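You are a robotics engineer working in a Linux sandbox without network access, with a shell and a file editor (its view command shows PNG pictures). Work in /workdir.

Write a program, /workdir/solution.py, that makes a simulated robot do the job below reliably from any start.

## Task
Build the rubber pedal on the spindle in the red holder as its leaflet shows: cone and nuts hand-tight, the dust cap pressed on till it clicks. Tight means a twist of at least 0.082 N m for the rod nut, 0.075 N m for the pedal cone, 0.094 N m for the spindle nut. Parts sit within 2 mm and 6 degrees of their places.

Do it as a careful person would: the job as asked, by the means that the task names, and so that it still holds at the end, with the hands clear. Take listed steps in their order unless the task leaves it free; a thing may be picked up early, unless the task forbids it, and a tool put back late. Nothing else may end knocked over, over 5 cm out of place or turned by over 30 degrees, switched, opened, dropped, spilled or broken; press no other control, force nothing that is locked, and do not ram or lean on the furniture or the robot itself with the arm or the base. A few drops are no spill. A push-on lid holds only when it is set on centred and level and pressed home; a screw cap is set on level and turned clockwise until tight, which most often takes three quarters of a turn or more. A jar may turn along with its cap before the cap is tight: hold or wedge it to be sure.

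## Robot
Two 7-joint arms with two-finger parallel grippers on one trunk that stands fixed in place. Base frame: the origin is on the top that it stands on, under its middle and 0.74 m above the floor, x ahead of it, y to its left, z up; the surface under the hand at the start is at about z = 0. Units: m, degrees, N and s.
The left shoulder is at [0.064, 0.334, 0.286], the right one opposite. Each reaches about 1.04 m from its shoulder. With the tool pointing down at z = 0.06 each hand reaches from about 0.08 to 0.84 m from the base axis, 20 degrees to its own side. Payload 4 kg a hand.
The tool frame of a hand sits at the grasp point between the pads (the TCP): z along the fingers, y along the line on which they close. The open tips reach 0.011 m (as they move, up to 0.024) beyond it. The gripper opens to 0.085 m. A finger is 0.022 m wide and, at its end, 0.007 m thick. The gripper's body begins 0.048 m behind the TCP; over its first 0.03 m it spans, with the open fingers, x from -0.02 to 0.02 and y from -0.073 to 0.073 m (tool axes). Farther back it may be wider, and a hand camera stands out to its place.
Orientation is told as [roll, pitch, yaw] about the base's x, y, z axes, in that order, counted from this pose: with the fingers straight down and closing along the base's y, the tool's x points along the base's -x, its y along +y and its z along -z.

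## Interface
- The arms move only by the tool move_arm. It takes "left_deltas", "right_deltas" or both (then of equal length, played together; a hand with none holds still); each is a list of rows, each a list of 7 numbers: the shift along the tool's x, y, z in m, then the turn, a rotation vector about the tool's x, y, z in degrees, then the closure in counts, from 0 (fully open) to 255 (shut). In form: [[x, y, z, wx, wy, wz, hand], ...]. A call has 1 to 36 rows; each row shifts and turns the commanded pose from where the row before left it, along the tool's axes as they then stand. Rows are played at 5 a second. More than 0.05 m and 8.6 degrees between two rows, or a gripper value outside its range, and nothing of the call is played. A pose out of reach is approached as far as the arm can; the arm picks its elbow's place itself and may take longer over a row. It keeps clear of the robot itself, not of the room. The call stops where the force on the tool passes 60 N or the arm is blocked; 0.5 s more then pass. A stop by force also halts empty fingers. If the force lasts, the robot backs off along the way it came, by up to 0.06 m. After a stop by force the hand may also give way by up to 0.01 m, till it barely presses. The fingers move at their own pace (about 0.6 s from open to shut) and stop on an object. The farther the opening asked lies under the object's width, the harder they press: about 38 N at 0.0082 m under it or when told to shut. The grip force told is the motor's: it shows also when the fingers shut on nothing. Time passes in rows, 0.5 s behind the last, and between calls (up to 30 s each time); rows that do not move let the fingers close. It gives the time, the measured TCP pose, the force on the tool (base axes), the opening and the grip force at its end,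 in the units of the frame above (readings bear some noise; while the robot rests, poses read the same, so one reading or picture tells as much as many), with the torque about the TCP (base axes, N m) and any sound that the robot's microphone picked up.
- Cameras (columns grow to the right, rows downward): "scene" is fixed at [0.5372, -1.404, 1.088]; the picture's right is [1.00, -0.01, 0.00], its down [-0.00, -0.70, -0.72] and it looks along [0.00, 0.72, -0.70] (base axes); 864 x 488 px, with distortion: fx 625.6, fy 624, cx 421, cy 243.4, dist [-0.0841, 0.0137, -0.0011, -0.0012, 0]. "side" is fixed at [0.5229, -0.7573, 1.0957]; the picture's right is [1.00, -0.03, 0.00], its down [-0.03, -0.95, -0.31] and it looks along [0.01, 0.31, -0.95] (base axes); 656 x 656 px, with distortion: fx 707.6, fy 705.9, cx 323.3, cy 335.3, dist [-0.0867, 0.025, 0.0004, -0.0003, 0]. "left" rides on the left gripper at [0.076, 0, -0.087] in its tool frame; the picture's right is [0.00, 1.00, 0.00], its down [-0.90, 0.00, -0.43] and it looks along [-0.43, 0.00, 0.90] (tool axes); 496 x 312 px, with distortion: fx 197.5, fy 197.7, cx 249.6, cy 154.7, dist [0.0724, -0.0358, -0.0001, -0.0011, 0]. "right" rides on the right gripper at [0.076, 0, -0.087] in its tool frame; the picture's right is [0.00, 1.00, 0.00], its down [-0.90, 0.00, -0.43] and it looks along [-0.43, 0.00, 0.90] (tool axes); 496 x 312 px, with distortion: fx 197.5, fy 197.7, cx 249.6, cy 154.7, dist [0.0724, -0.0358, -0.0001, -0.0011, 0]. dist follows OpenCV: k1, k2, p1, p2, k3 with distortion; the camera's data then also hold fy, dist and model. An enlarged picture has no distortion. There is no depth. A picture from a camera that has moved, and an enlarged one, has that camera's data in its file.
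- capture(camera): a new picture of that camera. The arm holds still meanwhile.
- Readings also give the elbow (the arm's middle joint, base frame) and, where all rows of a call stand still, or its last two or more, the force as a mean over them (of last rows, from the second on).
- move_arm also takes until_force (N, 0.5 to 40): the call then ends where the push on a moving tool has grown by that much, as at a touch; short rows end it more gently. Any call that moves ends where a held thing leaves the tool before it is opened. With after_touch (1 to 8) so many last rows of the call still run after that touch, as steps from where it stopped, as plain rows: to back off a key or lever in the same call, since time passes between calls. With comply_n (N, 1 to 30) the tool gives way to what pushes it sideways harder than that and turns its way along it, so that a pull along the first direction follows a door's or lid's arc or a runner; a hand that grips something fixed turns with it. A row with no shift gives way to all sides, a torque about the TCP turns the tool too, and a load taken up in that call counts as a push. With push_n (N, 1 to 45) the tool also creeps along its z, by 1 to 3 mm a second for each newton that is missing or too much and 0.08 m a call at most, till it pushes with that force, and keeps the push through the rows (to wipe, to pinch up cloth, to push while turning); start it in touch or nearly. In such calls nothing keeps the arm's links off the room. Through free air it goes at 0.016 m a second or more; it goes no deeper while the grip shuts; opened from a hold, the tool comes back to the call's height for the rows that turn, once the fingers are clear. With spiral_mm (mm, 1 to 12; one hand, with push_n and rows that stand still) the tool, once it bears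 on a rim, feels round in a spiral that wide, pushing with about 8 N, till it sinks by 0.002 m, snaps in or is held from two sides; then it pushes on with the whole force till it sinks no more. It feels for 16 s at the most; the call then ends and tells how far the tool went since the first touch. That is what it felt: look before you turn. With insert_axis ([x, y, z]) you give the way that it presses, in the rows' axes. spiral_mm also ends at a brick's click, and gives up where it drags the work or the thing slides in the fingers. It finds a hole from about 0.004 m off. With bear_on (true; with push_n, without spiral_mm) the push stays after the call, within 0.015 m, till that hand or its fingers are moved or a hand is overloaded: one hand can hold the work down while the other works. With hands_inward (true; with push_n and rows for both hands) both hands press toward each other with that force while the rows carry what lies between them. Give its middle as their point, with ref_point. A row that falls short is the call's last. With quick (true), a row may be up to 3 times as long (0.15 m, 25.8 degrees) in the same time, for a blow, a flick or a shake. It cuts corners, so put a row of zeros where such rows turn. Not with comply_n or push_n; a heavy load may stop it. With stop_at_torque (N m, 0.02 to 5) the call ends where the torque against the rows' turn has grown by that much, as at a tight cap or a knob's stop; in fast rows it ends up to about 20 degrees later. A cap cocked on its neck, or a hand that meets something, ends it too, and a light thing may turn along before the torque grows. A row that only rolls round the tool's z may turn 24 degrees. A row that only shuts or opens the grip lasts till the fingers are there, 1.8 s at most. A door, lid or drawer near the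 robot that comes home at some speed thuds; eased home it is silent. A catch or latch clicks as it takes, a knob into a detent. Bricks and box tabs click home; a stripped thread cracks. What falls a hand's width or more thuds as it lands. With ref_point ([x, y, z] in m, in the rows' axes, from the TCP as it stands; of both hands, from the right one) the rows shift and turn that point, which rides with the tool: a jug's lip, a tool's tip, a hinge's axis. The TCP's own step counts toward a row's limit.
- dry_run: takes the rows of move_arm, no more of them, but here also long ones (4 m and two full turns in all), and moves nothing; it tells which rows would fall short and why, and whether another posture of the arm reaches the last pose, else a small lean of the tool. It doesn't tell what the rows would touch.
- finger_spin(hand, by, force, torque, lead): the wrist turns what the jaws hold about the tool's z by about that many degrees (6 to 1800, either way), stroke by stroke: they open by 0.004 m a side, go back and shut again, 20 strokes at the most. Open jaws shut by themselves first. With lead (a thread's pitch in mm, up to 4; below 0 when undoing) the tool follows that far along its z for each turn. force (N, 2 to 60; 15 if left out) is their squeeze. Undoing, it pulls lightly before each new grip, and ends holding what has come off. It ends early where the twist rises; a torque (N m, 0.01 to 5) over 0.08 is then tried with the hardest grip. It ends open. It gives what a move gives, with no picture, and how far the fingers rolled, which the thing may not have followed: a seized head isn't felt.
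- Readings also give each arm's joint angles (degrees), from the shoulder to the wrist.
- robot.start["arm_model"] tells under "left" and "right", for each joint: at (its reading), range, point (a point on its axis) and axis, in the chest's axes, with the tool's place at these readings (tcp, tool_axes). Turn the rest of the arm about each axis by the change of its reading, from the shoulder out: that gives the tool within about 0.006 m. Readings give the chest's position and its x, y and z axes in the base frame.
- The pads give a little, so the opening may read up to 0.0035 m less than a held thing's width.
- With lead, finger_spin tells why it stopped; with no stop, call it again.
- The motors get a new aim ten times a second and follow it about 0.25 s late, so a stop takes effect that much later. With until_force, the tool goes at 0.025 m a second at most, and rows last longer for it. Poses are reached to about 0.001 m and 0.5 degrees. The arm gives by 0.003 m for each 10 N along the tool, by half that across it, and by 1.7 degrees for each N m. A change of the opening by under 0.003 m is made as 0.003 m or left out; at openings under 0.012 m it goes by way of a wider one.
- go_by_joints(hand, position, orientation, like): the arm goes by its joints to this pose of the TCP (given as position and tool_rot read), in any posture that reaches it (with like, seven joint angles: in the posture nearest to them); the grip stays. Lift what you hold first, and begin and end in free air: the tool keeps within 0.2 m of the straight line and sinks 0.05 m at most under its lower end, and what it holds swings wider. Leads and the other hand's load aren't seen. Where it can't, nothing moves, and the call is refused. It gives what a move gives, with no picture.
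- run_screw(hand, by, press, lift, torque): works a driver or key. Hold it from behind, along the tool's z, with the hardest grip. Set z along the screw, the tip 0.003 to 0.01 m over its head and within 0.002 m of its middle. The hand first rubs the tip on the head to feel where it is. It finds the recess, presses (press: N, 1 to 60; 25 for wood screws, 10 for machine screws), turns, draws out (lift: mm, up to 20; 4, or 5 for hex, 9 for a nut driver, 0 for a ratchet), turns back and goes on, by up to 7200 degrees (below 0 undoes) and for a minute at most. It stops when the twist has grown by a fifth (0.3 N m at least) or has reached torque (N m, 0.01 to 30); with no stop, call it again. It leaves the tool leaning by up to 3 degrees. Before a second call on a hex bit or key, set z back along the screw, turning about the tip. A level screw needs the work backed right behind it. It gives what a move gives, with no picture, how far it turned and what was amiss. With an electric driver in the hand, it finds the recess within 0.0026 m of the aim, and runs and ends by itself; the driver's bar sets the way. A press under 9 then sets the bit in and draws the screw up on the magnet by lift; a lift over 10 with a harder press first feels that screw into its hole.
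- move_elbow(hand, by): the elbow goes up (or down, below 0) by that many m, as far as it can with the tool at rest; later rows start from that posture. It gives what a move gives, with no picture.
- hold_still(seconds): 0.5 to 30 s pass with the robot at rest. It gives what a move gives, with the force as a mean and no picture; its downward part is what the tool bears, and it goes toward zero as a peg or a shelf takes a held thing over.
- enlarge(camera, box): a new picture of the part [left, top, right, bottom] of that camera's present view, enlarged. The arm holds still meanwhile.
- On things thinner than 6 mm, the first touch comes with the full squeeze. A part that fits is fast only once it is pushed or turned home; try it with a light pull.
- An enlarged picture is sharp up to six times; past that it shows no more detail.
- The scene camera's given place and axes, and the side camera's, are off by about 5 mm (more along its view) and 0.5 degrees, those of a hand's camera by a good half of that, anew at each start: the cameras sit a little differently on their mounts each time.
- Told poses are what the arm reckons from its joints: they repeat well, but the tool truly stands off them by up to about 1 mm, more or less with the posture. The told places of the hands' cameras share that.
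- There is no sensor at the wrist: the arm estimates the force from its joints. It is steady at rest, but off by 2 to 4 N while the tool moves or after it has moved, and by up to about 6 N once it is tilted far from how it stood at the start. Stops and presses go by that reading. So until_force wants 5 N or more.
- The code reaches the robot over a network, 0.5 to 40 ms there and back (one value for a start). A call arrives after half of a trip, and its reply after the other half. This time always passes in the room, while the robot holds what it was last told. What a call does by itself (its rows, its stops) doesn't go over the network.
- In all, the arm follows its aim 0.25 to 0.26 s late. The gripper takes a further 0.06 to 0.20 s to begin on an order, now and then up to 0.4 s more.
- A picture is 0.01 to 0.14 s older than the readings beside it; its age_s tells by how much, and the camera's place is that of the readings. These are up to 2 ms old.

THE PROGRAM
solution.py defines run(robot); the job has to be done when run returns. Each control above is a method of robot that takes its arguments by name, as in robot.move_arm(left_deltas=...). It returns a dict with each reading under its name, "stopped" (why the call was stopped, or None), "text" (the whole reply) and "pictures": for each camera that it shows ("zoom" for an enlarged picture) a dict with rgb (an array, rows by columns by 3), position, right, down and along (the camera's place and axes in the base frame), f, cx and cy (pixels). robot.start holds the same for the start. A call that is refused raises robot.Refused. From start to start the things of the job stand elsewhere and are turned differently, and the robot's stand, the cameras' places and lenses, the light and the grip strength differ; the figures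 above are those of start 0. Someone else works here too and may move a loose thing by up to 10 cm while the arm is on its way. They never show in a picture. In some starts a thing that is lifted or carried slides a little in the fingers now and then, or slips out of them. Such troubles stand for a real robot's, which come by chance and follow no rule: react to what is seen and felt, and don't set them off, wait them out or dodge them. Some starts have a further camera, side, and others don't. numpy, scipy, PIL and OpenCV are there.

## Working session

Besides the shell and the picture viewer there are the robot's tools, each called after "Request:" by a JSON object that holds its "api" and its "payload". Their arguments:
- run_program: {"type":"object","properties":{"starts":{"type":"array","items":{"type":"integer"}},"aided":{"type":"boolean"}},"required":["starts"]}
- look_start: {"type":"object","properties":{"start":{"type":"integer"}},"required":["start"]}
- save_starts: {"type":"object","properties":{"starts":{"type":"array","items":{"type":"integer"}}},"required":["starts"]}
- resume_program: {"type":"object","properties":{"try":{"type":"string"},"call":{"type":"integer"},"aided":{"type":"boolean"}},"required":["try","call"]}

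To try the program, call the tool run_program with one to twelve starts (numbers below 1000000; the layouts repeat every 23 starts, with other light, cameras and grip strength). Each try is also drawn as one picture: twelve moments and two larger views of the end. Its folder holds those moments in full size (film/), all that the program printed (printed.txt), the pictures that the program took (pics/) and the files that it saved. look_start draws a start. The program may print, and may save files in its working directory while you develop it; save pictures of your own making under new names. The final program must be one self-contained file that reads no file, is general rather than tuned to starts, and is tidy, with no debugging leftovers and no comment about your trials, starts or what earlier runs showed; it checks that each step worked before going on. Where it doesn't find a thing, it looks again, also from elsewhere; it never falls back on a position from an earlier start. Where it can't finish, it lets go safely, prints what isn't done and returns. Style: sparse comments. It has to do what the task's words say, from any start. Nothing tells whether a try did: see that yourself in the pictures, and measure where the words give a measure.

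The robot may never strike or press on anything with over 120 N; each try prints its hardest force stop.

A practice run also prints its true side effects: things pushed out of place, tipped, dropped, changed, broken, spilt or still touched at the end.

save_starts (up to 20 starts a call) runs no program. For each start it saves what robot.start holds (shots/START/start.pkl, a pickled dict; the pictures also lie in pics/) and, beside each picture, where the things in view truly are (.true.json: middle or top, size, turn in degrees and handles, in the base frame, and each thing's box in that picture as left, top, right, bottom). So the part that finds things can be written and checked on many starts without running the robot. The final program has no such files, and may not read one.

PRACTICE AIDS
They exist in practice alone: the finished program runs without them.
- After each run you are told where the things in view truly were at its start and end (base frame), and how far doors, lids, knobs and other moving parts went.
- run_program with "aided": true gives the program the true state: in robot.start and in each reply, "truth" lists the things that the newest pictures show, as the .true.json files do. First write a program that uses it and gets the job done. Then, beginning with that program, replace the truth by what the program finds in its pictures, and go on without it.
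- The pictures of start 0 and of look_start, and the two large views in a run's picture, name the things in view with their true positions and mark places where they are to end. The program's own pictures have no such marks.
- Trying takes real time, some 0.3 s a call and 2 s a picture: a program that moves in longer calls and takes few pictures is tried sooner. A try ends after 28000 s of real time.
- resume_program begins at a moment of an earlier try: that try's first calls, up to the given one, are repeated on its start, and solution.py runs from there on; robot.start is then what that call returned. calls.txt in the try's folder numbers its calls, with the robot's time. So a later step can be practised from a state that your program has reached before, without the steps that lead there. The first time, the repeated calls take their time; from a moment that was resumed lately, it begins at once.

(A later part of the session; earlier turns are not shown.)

View /workdir/runs/002_start0/pics/001_zoom.png

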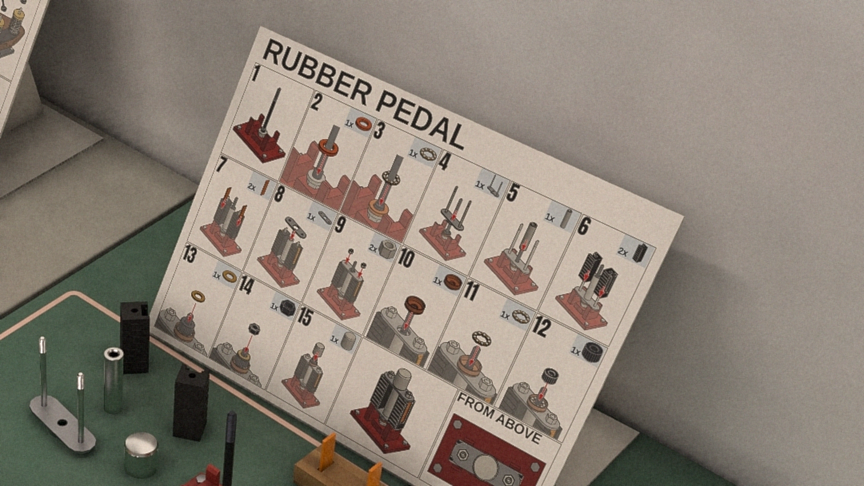

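View /workdir/runs/002_start0/pics/002_zoom.png

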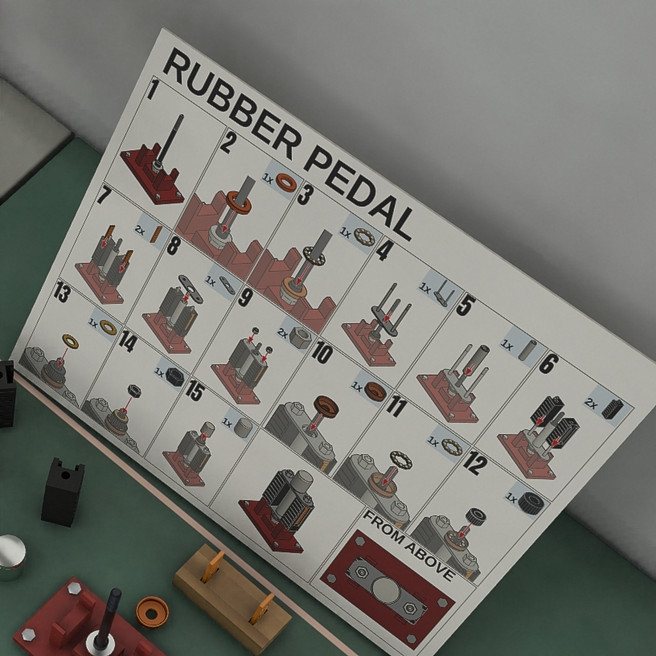

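View /workdir/runs/002_start0/pics/003_zoom.png

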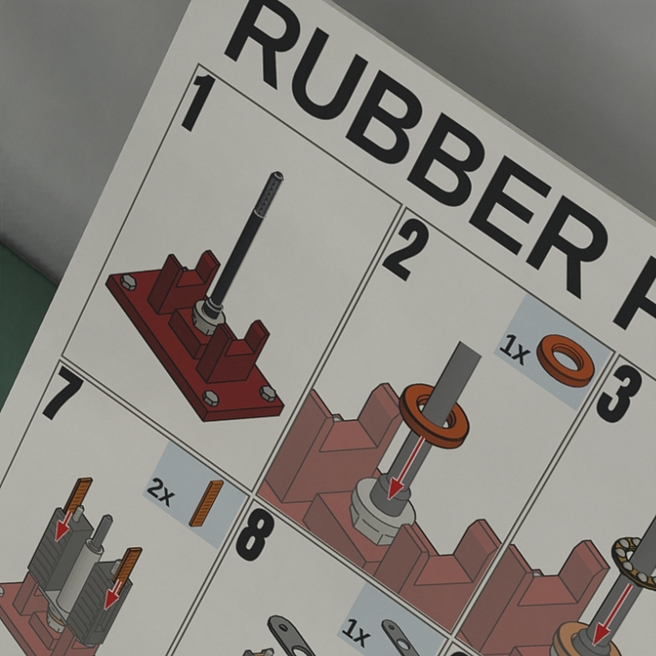

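View /workdir/runs/002_start0/pics/009_zoom.png

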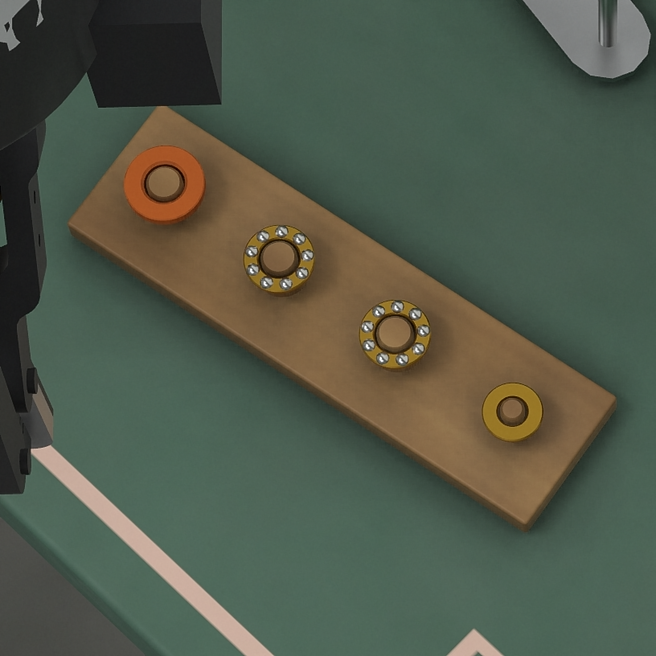

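View /workdir/runs/002_start0/pics/010_zoom.png

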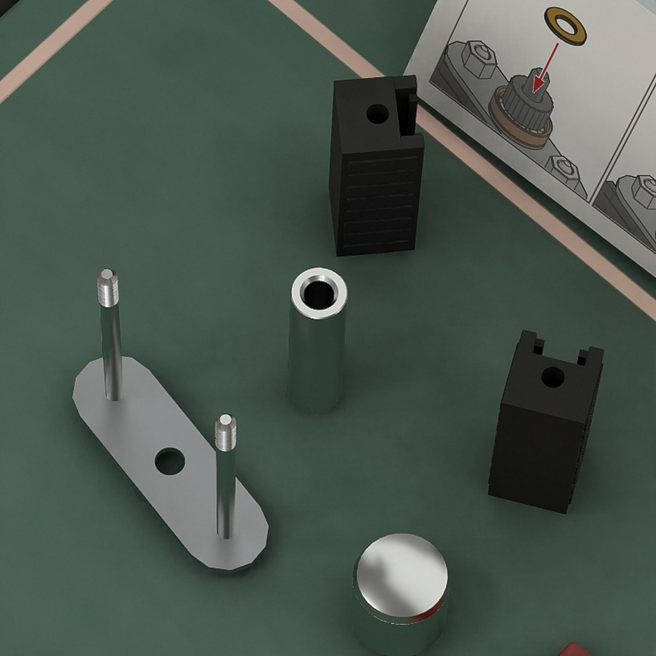

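View /workdir/runs/002_start0/pics/011_zoom.png

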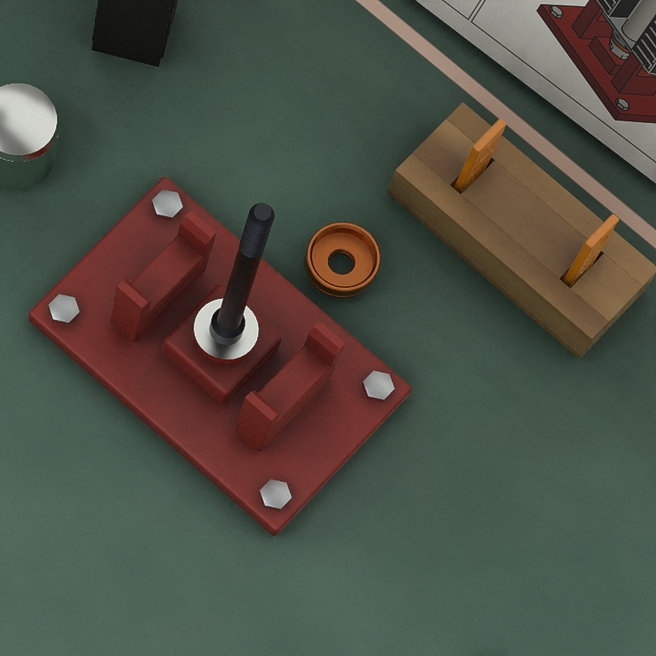

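View /workdir/runs/002_start0/pics/012_zoom.png

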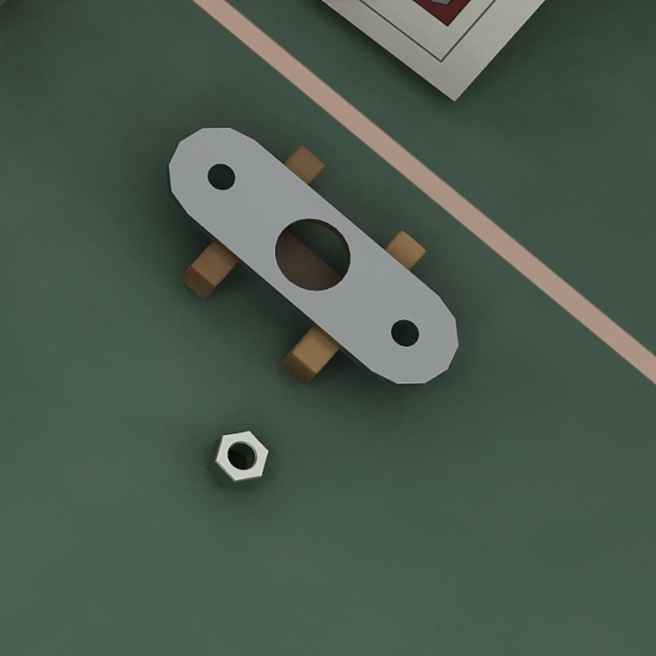

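View /workdir/runs/002_start0/pics/004_zoom.png

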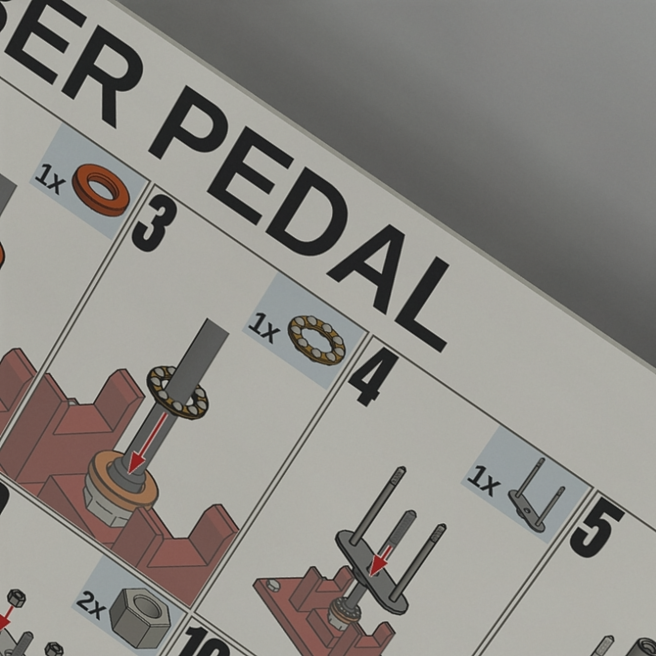

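View /workdir/runs/002_start0/pics/005_zoom.png

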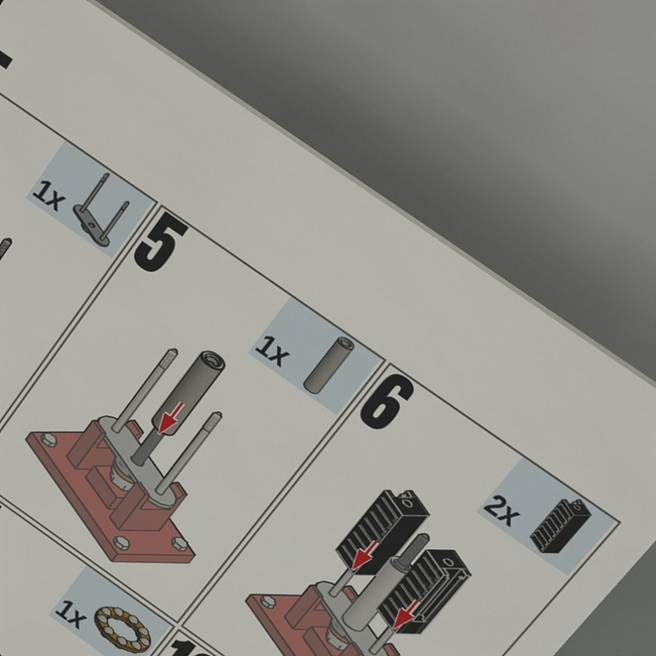

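View /workdir/runs/002_start0/pics/006_zoom.png

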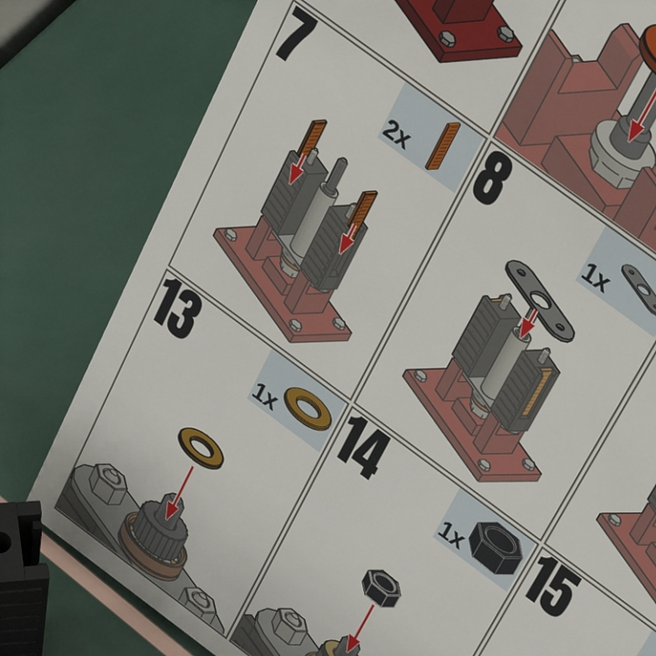

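View /workdir/runs/002_start0/pics/007_zoom.png

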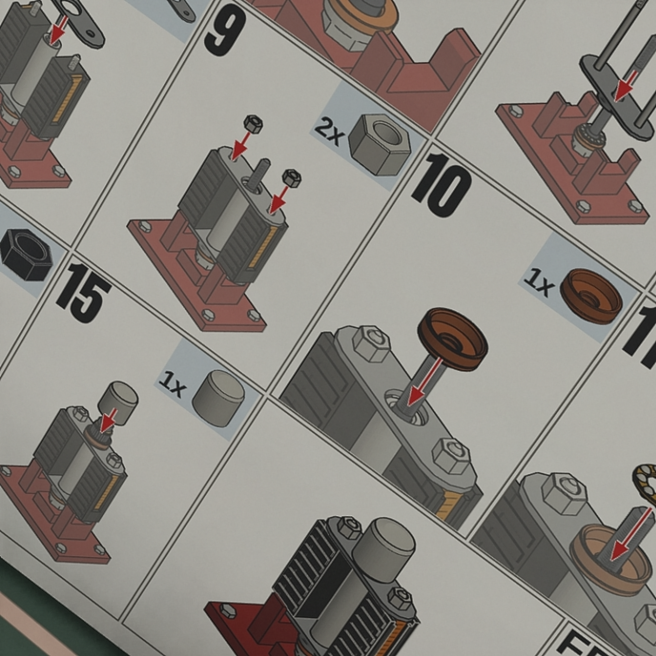

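View /workdir/runs/002_start0/pics/008_zoom.png

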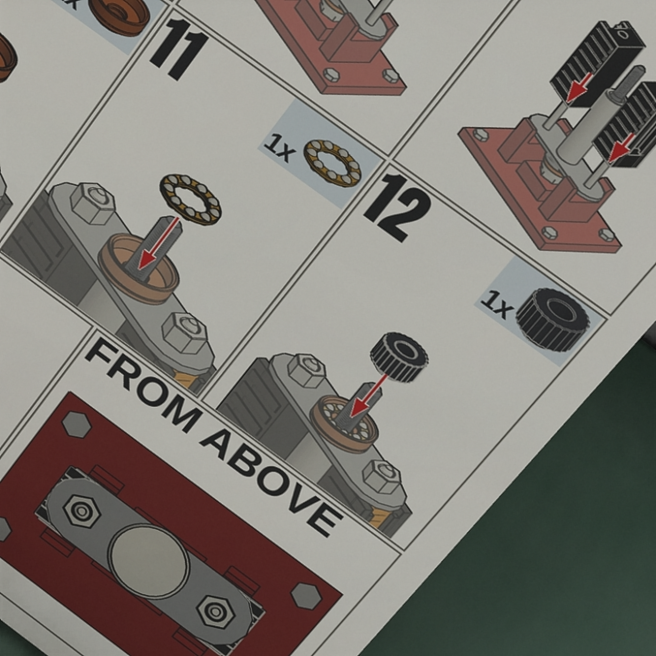

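View /workdir/runs/002_start0/film.png

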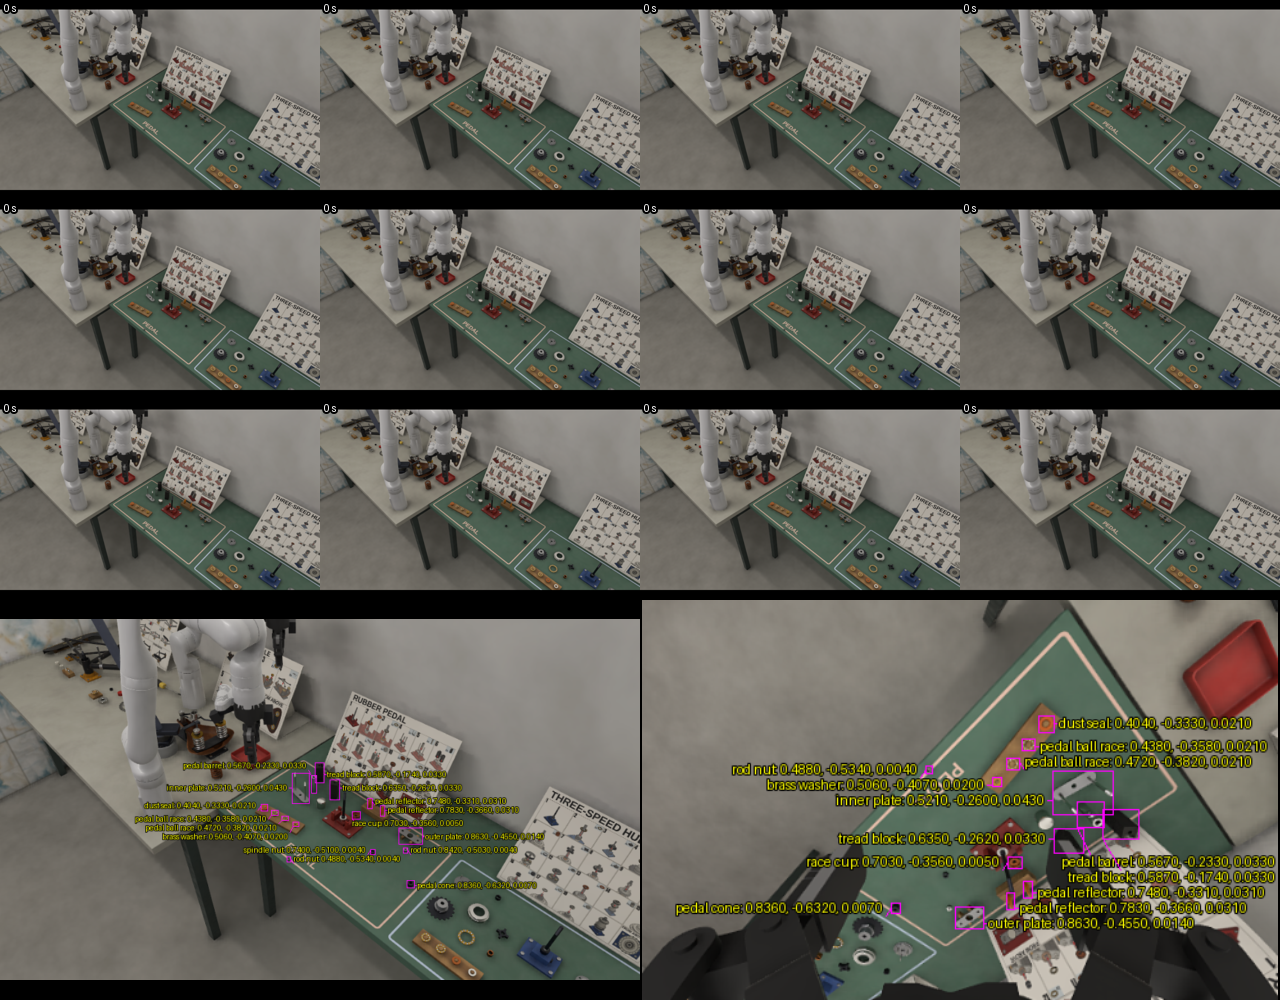

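```bash
cd /workdir; cat > mont.py <<'E'
import cv2, numpy as np, sys, json, pickle
def mont(files, cols, out, scale=1.0):
    ims=[cv2.imread(f) for f in files]
    ims=[cv2.resize(i,None,fx=scale,fy=scale,interpolation=cv2.INTER_AREA) for i in ims]
    h=max(i.shape[0] for i in ims); w=max(i.shape[1] for i in ims)
    rows=(len(ims)+cols-1)//cols
    M=np.zeros((rows*h,cols*w,3),np.uint8)
    for k,i in enumerate(ims):
        M[(k//cols)*h:(k//cols)*h+i.shape[0],(k%cols)*w:(k%cols)*w+i.shape[1]]=i
    cv2.imwrite(out,M)
if __name__=='__main__':
    mont(sys.argv[4:],int(sys.argv[2]),sys.argv[1],float(sys.argv[3]))
E
mkdir -p tmp
python3 mont.py tmp/m1.png 3 0.65 $(for i in 1 2 3 4 5 6 7 8 9 10 11 12; do echo shots/$i/pics/000_scene.png; done)
python3 - <<'E'
import pickle, json
for i in range(20):
    s=pickle.load(open(f'/workdir/shots/{i}/start.pkl','rb'))
    if i==0: print(s.keys()); print(s['text'])
    print(i, s['left_position'], s['right_position'], s['left_tool_rot'], s['right_tool_rot'], {k:(v['rgb'].shape[:2],v['f']) for k,v in s['pictures'].items()}, s['pictures']['scene']['position'])
E
```

```text
dict_keys(['stopped', 'text', 'time_s', 'left_position', 'left_tool_rot', 'left_ft_force', 'left_wrist_torque', 'left_finger_gap', 'left_grasp_force', 'left_joint angles', 'left_elbow', 'right_position', 'right_tool_rot', 'right_ft_force', 'right_wrist_torque', 'right_finger_gap', 'right_grasp_force', 'right_joint angles', 'right_elbow', 'chest position', 'chest axes', 'pictures', 'arm_model'])
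time_s: 0.0
left_position: [0.4586, -0.0338, 0.4022]
left_tool_rot: [-0.1, -0.1, 0.0]
left_ft_force: [0.0, 0.0, 0.0]
left_wrist_torque: [0.0, 0.0, 0.0]
left_finger_gap: 0.0853
left_grasp_force: 0.0
left_joint angles: [41.2, 33.9, -2.6, 42.0, 1.5, 104.0, 137.0]
left_elbow: [0.2401, 0.179, 0.6348]
right_position: [0.4102, -0.474, 0.3711]
right_tool_rot: [0.1, 0.0, -0.1]
right_ft_force: [0.0, 0.0, 0.0]
right_wrist_torque: [0.0, 0.0, 0.0]
right_finger_gap: 0.0853
right_grasp_force: 0.0
right_joint angles: [25.8, 12.7, 61.8, 86.4, -11.2, 87.6, -144.2]
right_elbow: [0.152, -0.2951, 0.6952]
chest position: [-0.0002, -0.0, 0.2857]
chest axes: [[1.0, 0.0, 0.0], [0.0, 1.0, 0.0], [0.0, 0.0, 1.0]]
0 [0.4586, -0.0338, 0.4022] [0.4102, -0.474, 0.3711] [-0.1, -0.1, 0.0] [0.1, 0.0, -0.1] {'scene': ((488, 864), 625.6), 'right': ((312, 496), 197.5), 'left': ((312, 496), 197.5), 'side': ((656, 656), 707.6)} [ 0.5372 -1.404   1.088 ]
1 [0.5435, -0.0076, 0.3148] [0.3872, -0.4928, 0.4073] [0.0, 0.0, 0.0] [0.0, 0.0, 0.1] {'scene': ((488, 864), 602.4), 'right': ((312, 496), 197.5), 'left': ((312, 496), 197.5), 'side': ((656, 656), 768.6)} [0.0012 0.0024 0.7267]
2 [0.4532, -0.079, 0.3446] [0.4217, -0.4641, 0.404] [0.0, 0.0, 0.0] [0.0, 0.0, 0.0] {'scene': ((488, 864), 625.6), 'right': ((312, 496), 197.5), 'left': ((312, 496), 197.5), 'side': ((656, 656), 657.2)} [ 0.9656 -1.118   0.6621]
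3 [0.4572, -0.0502, 0.3678] [0.3977, -0.4824, 0.3624] [-0.1, -0.1, 0.0] [0.0, -0.1, 0.0] {'scene': ((488, 864), 625.6), 'right': ((312, 496), 197.5), 'left': ((312, 496), 197.5), 'side': ((656, 656), 713.4)} [ 0.563  -1.108   0.8083]
4 [0.5434, -0.0129, 0.2796] [0.445, -0.4851, 0.3515] [0.0, 0.0, 0.0] [0.0, -0.1, 0.0] {'scene': ((488, 864), 572.8), 'right': ((312, 496), 197.5), 'left': ((312, 496), 197.5), 'side': ((656, 656), 665.5)} [-0.0726 -0.1583  0.7624]
5 [0.4549, -0.0667, 0.4097] [0.408, -0.4761, 0.3799] [0.0, 0.0, 0.0] [-0.1, 0.0, 0.2] {'scene': ((488, 864), 625.6), 'right': ((312, 496), 197.5), 'left': ((312, 496), 197.5), 'side': ((656, 656), 682.0)} [ 0.6536 -0.9869  0.868 ]
6 [0.4564, -0.0566, 0.392] [0.4205, -0.4656, 0.3671] [0.0, 0.0, 0.0] [-0.1, 0.0, 0.0] {'scene': ((488, 864), 609.6), 'right': ((312, 496), 197.5), 'left': ((312, 496), 197.5), 'side': ((656, 656), 618.7)} [ 0.5531 -1.2658  0.6758]
7 [0.4591, -0.0259, 0.3638] [0.4311, -0.4554, 0.3083] [-0.1, 0.0, 0.0] [0.0, -0.1, 0.0] {'scene': ((488, 864), 625.6), 'right': ((312, 496), 197.5), 'left': ((312, 496), 197.5), 'side': ((656, 656), 812.0)} [ 0.688  -1.0938  0.8294]
8 [0.5411, -0.0489, 0.3011] [0.3103, -0.4454, 0.3986] [0.0, 0.0, 0.0] [0.0, 0.1, 0.1] {'scene': ((488, 864), 594.4), 'right': ((312, 496), 197.5), 'left': ((312, 496), 197.5), 'side': ((656, 656), 812.0)} [ 0.7087 -1.0155  0.9392]
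9 [0.3704, -0.0677, 0.3881] [0.4589, -0.4987, 0.3036] [-0.1, -0.1, 0.0] [0.0, -0.1, 0.0] {'scene': ((488, 864), 613.1), 'right': ((312, 496), 197.5), 'left': ((312, 496), 197.5), 'side': ((656, 656), 812.0)} [ 0.4558 -0.5497  1.1283]
10 [0.5436, 0.0119, 0.2998] [0.4468, -0.605, 0.3088] [0.0, 0.0, 0.0] [0.0, -0.1, 0.1] {'scene': ((488, 864), 625.6), 'right': ((312, 496), 197.5), 'left': ((312, 496), 197.5), 'side': ((656, 656), 653.1)} [ 0.6525 -1.1698  0.6248]
11 [0.4598, 0.0038, 0.3973] [0.4235, -0.4833, 0.3873] [0.0, 0.0, 0.0] [0.0, 0.0, 0.0] {'scene': ((488, 864), 625.6), 'right': ((312, 496), 197.5), 'left': ((312, 496), 197.5), 'side': ((656, 656), 812.0)} [-0.2013 -0.137   0.6706]
12 [0.541, -0.0574, 0.3215] [0.3075, -0.4477, 0.4059] [-0.2, -0.2, -0.1] [-0.1, 0.0, 0.0] {'scene': ((488, 864), 604.0), 'right': ((312, 496), 197.5), 'left': ((312, 496), 197.5), 'side': ((656, 656), 687.3)} [ 0.5505 -1.0677  0.6789]
13 [0.5413, -0.051, 0.2799] [0.359, -0.5138, 0.3354] [-0.1, 0.0, 0.1] [0.0, 0.0, 0.0] {'scene': ((488, 864), 625.6), 'right': ((312, 496), 197.5), 'left': ((312, 496), 197.5), 'side': ((656, 656), 697.7)} [ 0.6802 -0.9436  0.8605]
14 [0.4569, -0.0554, 0.4099] [0.3867, -0.4645, 0.3747] [0.0, -0.1, 0.0] [0.0, 0.0, 0.0] {'scene': ((488, 864), 592.1), 'right': ((312, 496), 197.5), 'left': ((312, 496), 197.5), 'side': ((656, 656), 718.3)} [ 0.6409 -1.0172  0.913 ]
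15 [0.4569, -0.0568, 0.3967] [0.3791, -0.5113, 0.3577] [0.0, 0.0, 0.1] [0.1, 0.0, -0.1] {'scene': ((488, 864), 537.6), 'right': ((312, 496), 197.5), 'left': ((312, 496), 197.5), 'side': ((656, 656), 682.0)} [ 0.6618 -1.0677  0.6751]
16 [0.4561, -0.0581, 0.4094] [0.3556, -0.5166, 0.3898] [0.0, 0.0, 0.0] [0.0, 0.0, 0.0] {'scene': ((488, 864), 601.0), 'right': ((312, 496), 197.5), 'left': ((312, 496), 197.5), 'side': ((656, 656), 760.2)} [ 0.2608 -0.4173  1.0318]
17 [0.5381, -0.0767, 0.3157] [0.3749, -0.503, 0.3763] [0.0, 0.0, 0.0] [0.0, 0.1, 0.0] {'scene': ((488, 864), 603.4), 'right': ((312, 496), 197.5), 'left': ((312, 496), 197.5), 'side': ((656, 656), 693.0)} [ 0.6195 -1.0266  0.8526]
18 [0.5435, -0.005, 0.3335] [0.3973, -0.4243, 0.3292] [0.0, 0.0, 0.0] [-0.1, -0.1, 0.2] {'scene': ((488, 864), 593.0), 'right': ((312, 496), 197.5), 'left': ((312, 496), 197.5), 'side': ((656, 656), 764.4)} [ 0.543  -1.2938  0.4095]
19 [0.5424, -0.0335, 0.3372] [0.3657, -0.5092, 0.3484] [0.0, 0.0, 0.0] [0.0, 0.0, 0.0] {'scene': ((488, 864), 620.7), 'right': ((312, 496), 197.5), 'left': ((312, 496), 197.5), 'side': ((656, 656), 681.7)} [ 0.6442 -1.1342  0.7747]
```

View /workdir/tmp/m1.png

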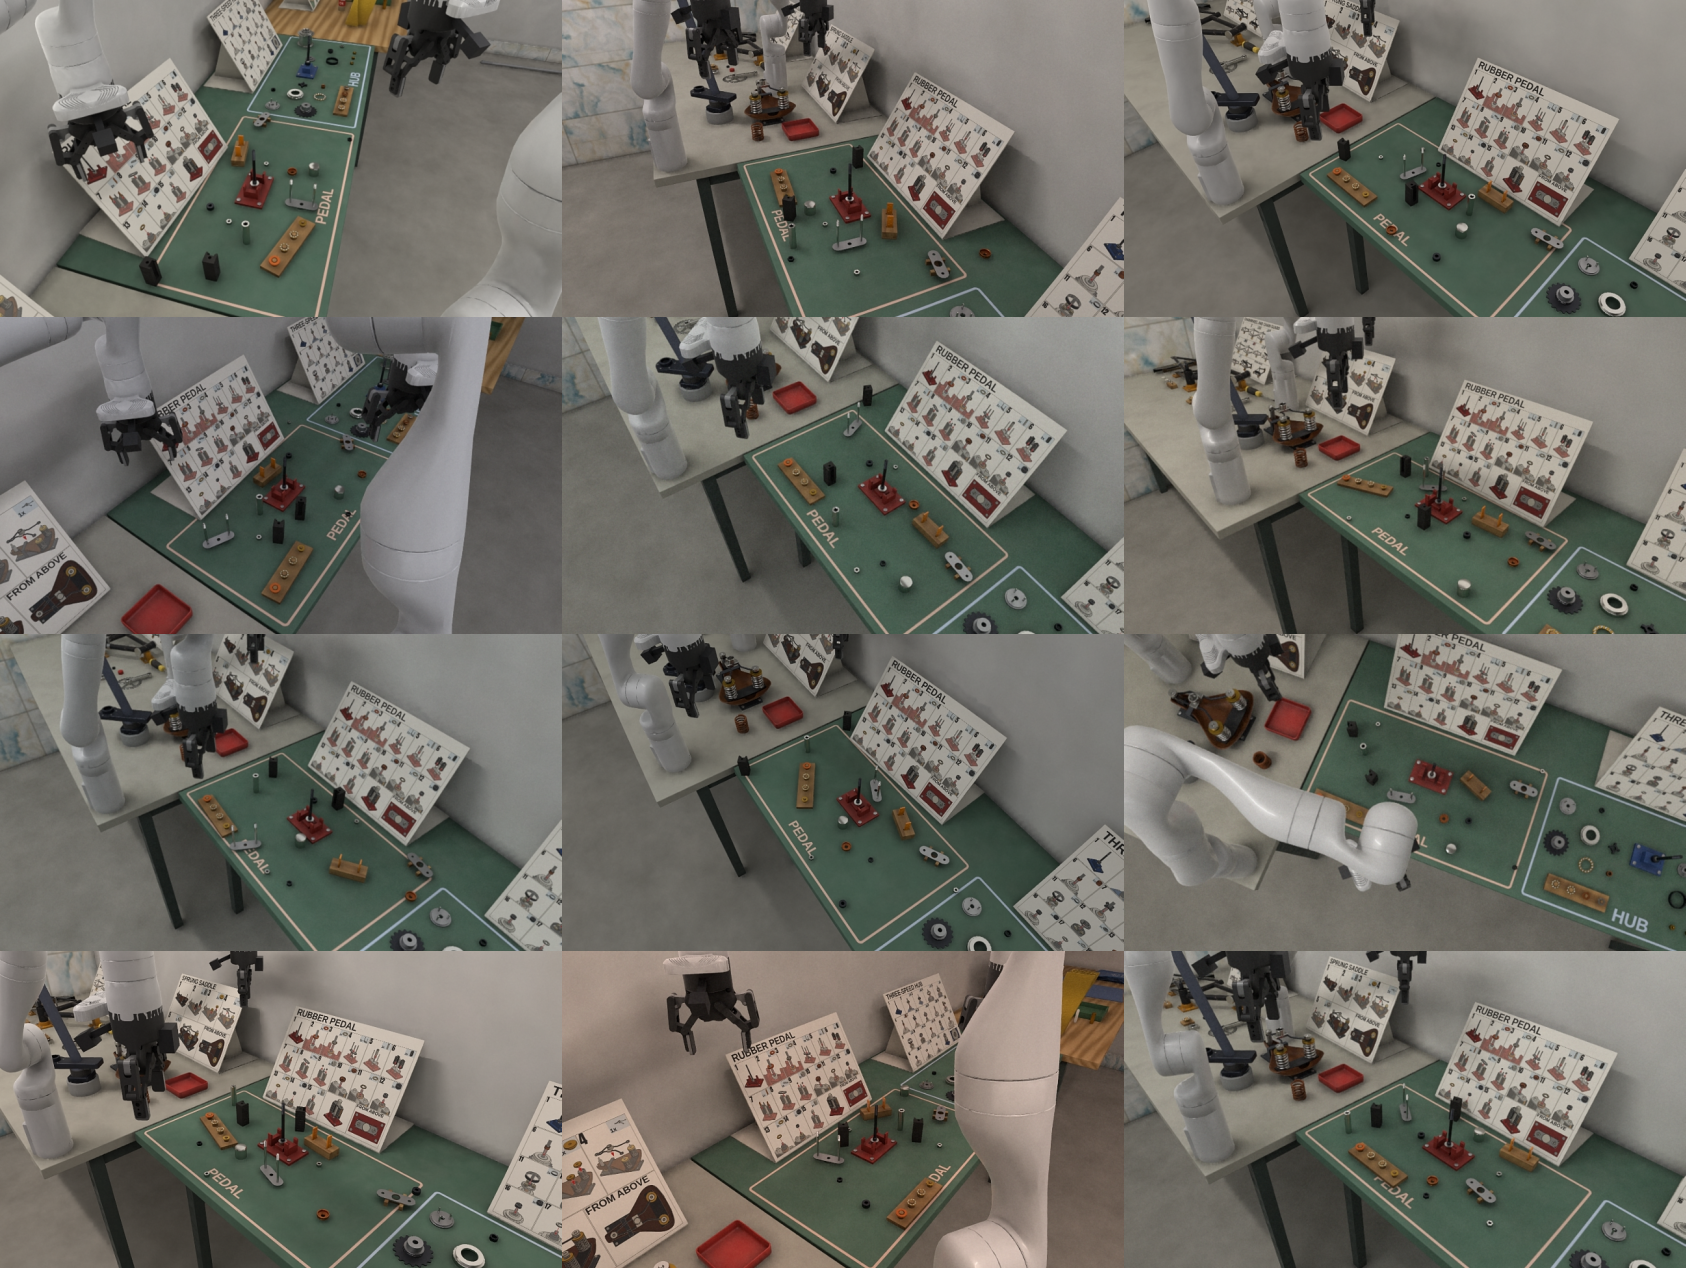

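```bash
cd /workdir; python3 - <<'E'
import json, numpy as np, collections
import cv2
T={}
for i in range(20):
    th={}
    for c in ['scene','side','left','right']:
        for t in json.load(open(f'shots/{i}/pics/000_{c}.true.json'))['things']:
            th[(t['name'],tuple(t['centre']))]=t
    T[i]=list(th.values())
    print(i,len(th),'; '.join(f"{t['name'].replace('pedal ','')} {t['centre'][0]:.2f},{t['centre'][1]:.2f}" for t in T[i]) if i<3 else sorted(set(t['name'] for t in T[i])-set(t['name'] for t in T[0])))
by=collections.defaultdict(list)
for i in T:
    for t in T[i]: by[t['name']].append(t['centre']+[t['yaw']]+t['size']+t['foot_top_z'])
for k,v in by.items():
    v=np.array(v); d=np.hypot(v[:,0]-0.064,v[:,1]+0.334); dl=np.hypot(v[:,0]-0.064,v[:,1]-0.334)
    print(k,len(v),v.min(0),v.max(0),'dR',d.min().round(2),d.max().round(2),'dL',dl.min().round(2),dl.max().round(2))
E
python3 -c "import matplotlib; print(matplotlib.__version__)"; pip list 2>/dev/null
```

```text
0 16 dust seal 0.40,-0.33; ball race 0.44,-0.36; inner plate 0.52,-0.26; barrel 0.57,-0.23; tread block 0.59,-0.17; tread block 0.64,-0.26; reflector 0.75,-0.33; reflector 0.78,-0.37; outer plate 0.86,-0.46; race cup 0.70,-0.36; ball race 0.47,-0.38; brass washer 0.51,-0.41; rod nut 0.49,-0.53; rod nut 0.84,-0.50; cone 0.84,-0.63; spindle nut 0.74,-0.51
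1 16 dust seal 0.43,-0.25; ball race 0.45,-0.28; inner plate 0.55,-0.40; barrel 0.52,-0.23; tread block 0.48,-0.12; tread block 0.53,-0.01; reflector 0.78,-0.33; reflector 0.82,-0.36; outer plate 0.92,-0.48; race cup 0.67,-0.44; ball race 0.47,-0.32; brass washer 0.49,-0.36; rod nut 0.73,-0.39; rod nut 0.59,-0.21; cone 0.66,-0.19; spindle nut 0.71,-0.67
2 16 dust seal 0.41,-0.26; ball race 0.44,-0.29; inner plate 0.71,-0.46; barrel 0.59,-0.51; tread block 0.53,-0.42; tread block 0.60,-0.12; reflector 0.77,-0.33; reflector 0.79,-0.38; outer plate 0.92,-0.45; race cup 1.01,-0.37; ball race 0.47,-0.33; brass washer 0.49,-0.36; rod nut 0.63,-0.41; rod nut 0.76,-0.53; cone 0.55,-0.18; spindle nut 0.61,-0.55
3 16 []
4 16 []
5 16 []
6 16 []
7 16 []
8 16 []
9 16 []
10 16 []
11 16 []
12 16 []
13 16 []
14 16 []
15 16 []
16 16 []
17 16 []
18 16 []
19 16 []
dust seal 20 [ 3.21e-01 -3.33e-01  2.10e-02 -7.90e+01  2.40e-02  2.40e-02  4.00e-03
  1.90e-02  2.30e-02] [ 4.84e-01 -1.84e-01  2.10e-02 -2.20e+01  2.40e-02  2.40e-02  4.00e-03
  1.90e-02  2.30e-02] dR 0.28 0.43 dL 0.63 0.76
pedal ball race 40 [ 3.53e-01 -3.92e-01  2.10e-02 -7.90e+01  2.10e-02  2.10e-02  4.00e-03
  1.90e-02  2.30e-02] [ 5.38e-01 -2.21e-01  2.10e-02 -2.20e+01  2.10e-02  2.10e-02  4.00e-03
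  1.90e-02  2.30e-02] dR 0.3 0.48 dL 0.66 0.84
inner plate 20 [ 4.72e-01 -4.55e-01  4.30e-02 -1.74e+02  8.40e-02  2.60e-02  8.70e-02
  0.00e+00  8.70e-02] [ 7.12e-01 -8.30e-02  4.30e-02  1.74e+02  8.40e-02  2.60e-02  8.70e-02
  0.00e+00  8.70e-02] dR 0.44 0.66 dL 0.6 1.02
pedal barrel 20 [ 3.95e-01 -5.08e-01  3.30e-02 -1.69e+02  1.70e-02  1.70e-02  6.60e-02
  0.00e+00  6.60e-02] [ 7.42e-01 -4.40e-02  3.30e-02  1.60e+02  1.70e-02  1.70e-02  6.60e-02
  0.00e+00  6.60e-02] dR 0.34 0.68 dL 0.57 1.01
tread block 40 [ 2.95e-01 -5.22e-01  3.30e-02 -1.79e+02  2.50e-02  2.50e-02  6.60e-02
  0.00e+00  6.60e-02] [7.49e-01 4.60e-02 3.30e-02 1.72e+02 2.50e-02 2.50e-02 6.60e-02 0.00e+00
 6.60e-02] dR 0.23 0.69 dL 0.57 1.03
pedal reflector 40 [ 7.20e-01 -5.07e-01  3.10e-02 -7.70e+01  3.00e-03  1.50e-02  5.10e-02
  5.00e-03  5.60e-02] [ 8.51e-01 -2.66e-01  3.10e-02 -1.00e+01  3.00e-03  1.50e-02  5.10e-02
  5.00e-03  5.60e-02] dR 0.66 0.79 dL 0.89 1.14
outer plate 20 [ 7.20e-01 -5.67e-01  1.40e-02 -6.50e+01  8.40e-02  2.60e-02  3.00e-03
  1.20e-02  1.50e-02] [ 9.51e-01 -4.18e-01  1.40e-02 -1.00e+01  8.40e-02  2.60e-02  3.00e-03
  1.20e-02  1.50e-02] dR 0.67 0.89 dL 1.03 1.21
race cup 20 [ 5.24e-01 -6.11e-01  5.00e-03 -1.71e+02  2.60e-02  2.60e-02  1.10e-02
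  0.00e+00  1.10e-02] [ 1.012e+00 -2.590e-01  5.000e-03  1.760e+02  2.600e-02  2.600e-02
  1.100e-02  0.000e+00  1.100e-02] dR 0.48 0.95 dL 0.91 1.21
brass washer 20 [ 4.06e-01 -4.22e-01  2.00e-02 -7.90e+01  1.80e-02  1.80e-02  2.00e-03
  1.90e-02  2.10e-02] [ 5.65e-01 -2.94e-01  2.00e-02 -2.20e+01  1.80e-02  1.80e-02  2.00e-03
  1.90e-02  2.10e-02] dR 0.34 0.5 dL 0.74 0.88
rod nut 40 [ 4.12e-01 -6.82e-01  4.00e-03 -1.73e+02  1.20e-02  1.40e-02  8.00e-03
  0.00e+00  8.00e-03] [ 9.98e-01 -1.05e-01  4.00e-03  1.70e+02  1.20e-02  1.40e-02  8.00e-03
  0.00e+00  8.00e-03] dR 0.36 0.94 dL 0.66 1.28
pedal cone 20 [ 4.45e-01 -6.85e-01  7.00e-03 -1.71e+02  1.90e-02  1.90e-02  1.30e-02
  0.00e+00  1.40e-02] [ 9.57e-01 -1.79e-01  7.00e-03  1.23e+02  1.90e-02  1.90e-02  1.30e-02
  0.00e+00  1.40e-02] dR 0.39 0.9 dL 0.71 1.24
spindle nut 20 [ 4.4e-01 -6.7e-01  4.0e-03 -1.8e+02  1.3e-02  1.5e-02  7.0e-03  0.0e+00
  7.0e-03] [ 8.76e-01 -2.05e-01  4.00e-03  1.56e+02  1.30e-02  1.50e-02  7.00e-03
  0.00e+00  7.00e-03] dR 0.38 0.85 dL 0.72 1.22Traceback (most recent call last):
  File "<string>", line 1, in <module>
    import matplotlib; print(matplotlib.__version__)
    ^^^^^^^^^^^^^^^^^
ModuleNotFoundError: No module named 'matplotlib'
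```

```bash
cd /workdir; python3 mont.py tmp/m1.png 2 1 shots/1/pics/000_scene.png shots/18/pics/000_scene.png shots/16/pics/000_scene.png shots/6/pics/000_scene.png; python3 mont.py tmp/m2.png 4 0.65 $(for i in 1 2 3 5 7 8 9 13 14 15 17 19; do echo shots/$i/pics/000_side.png; done)
```

```text
(no output)
```

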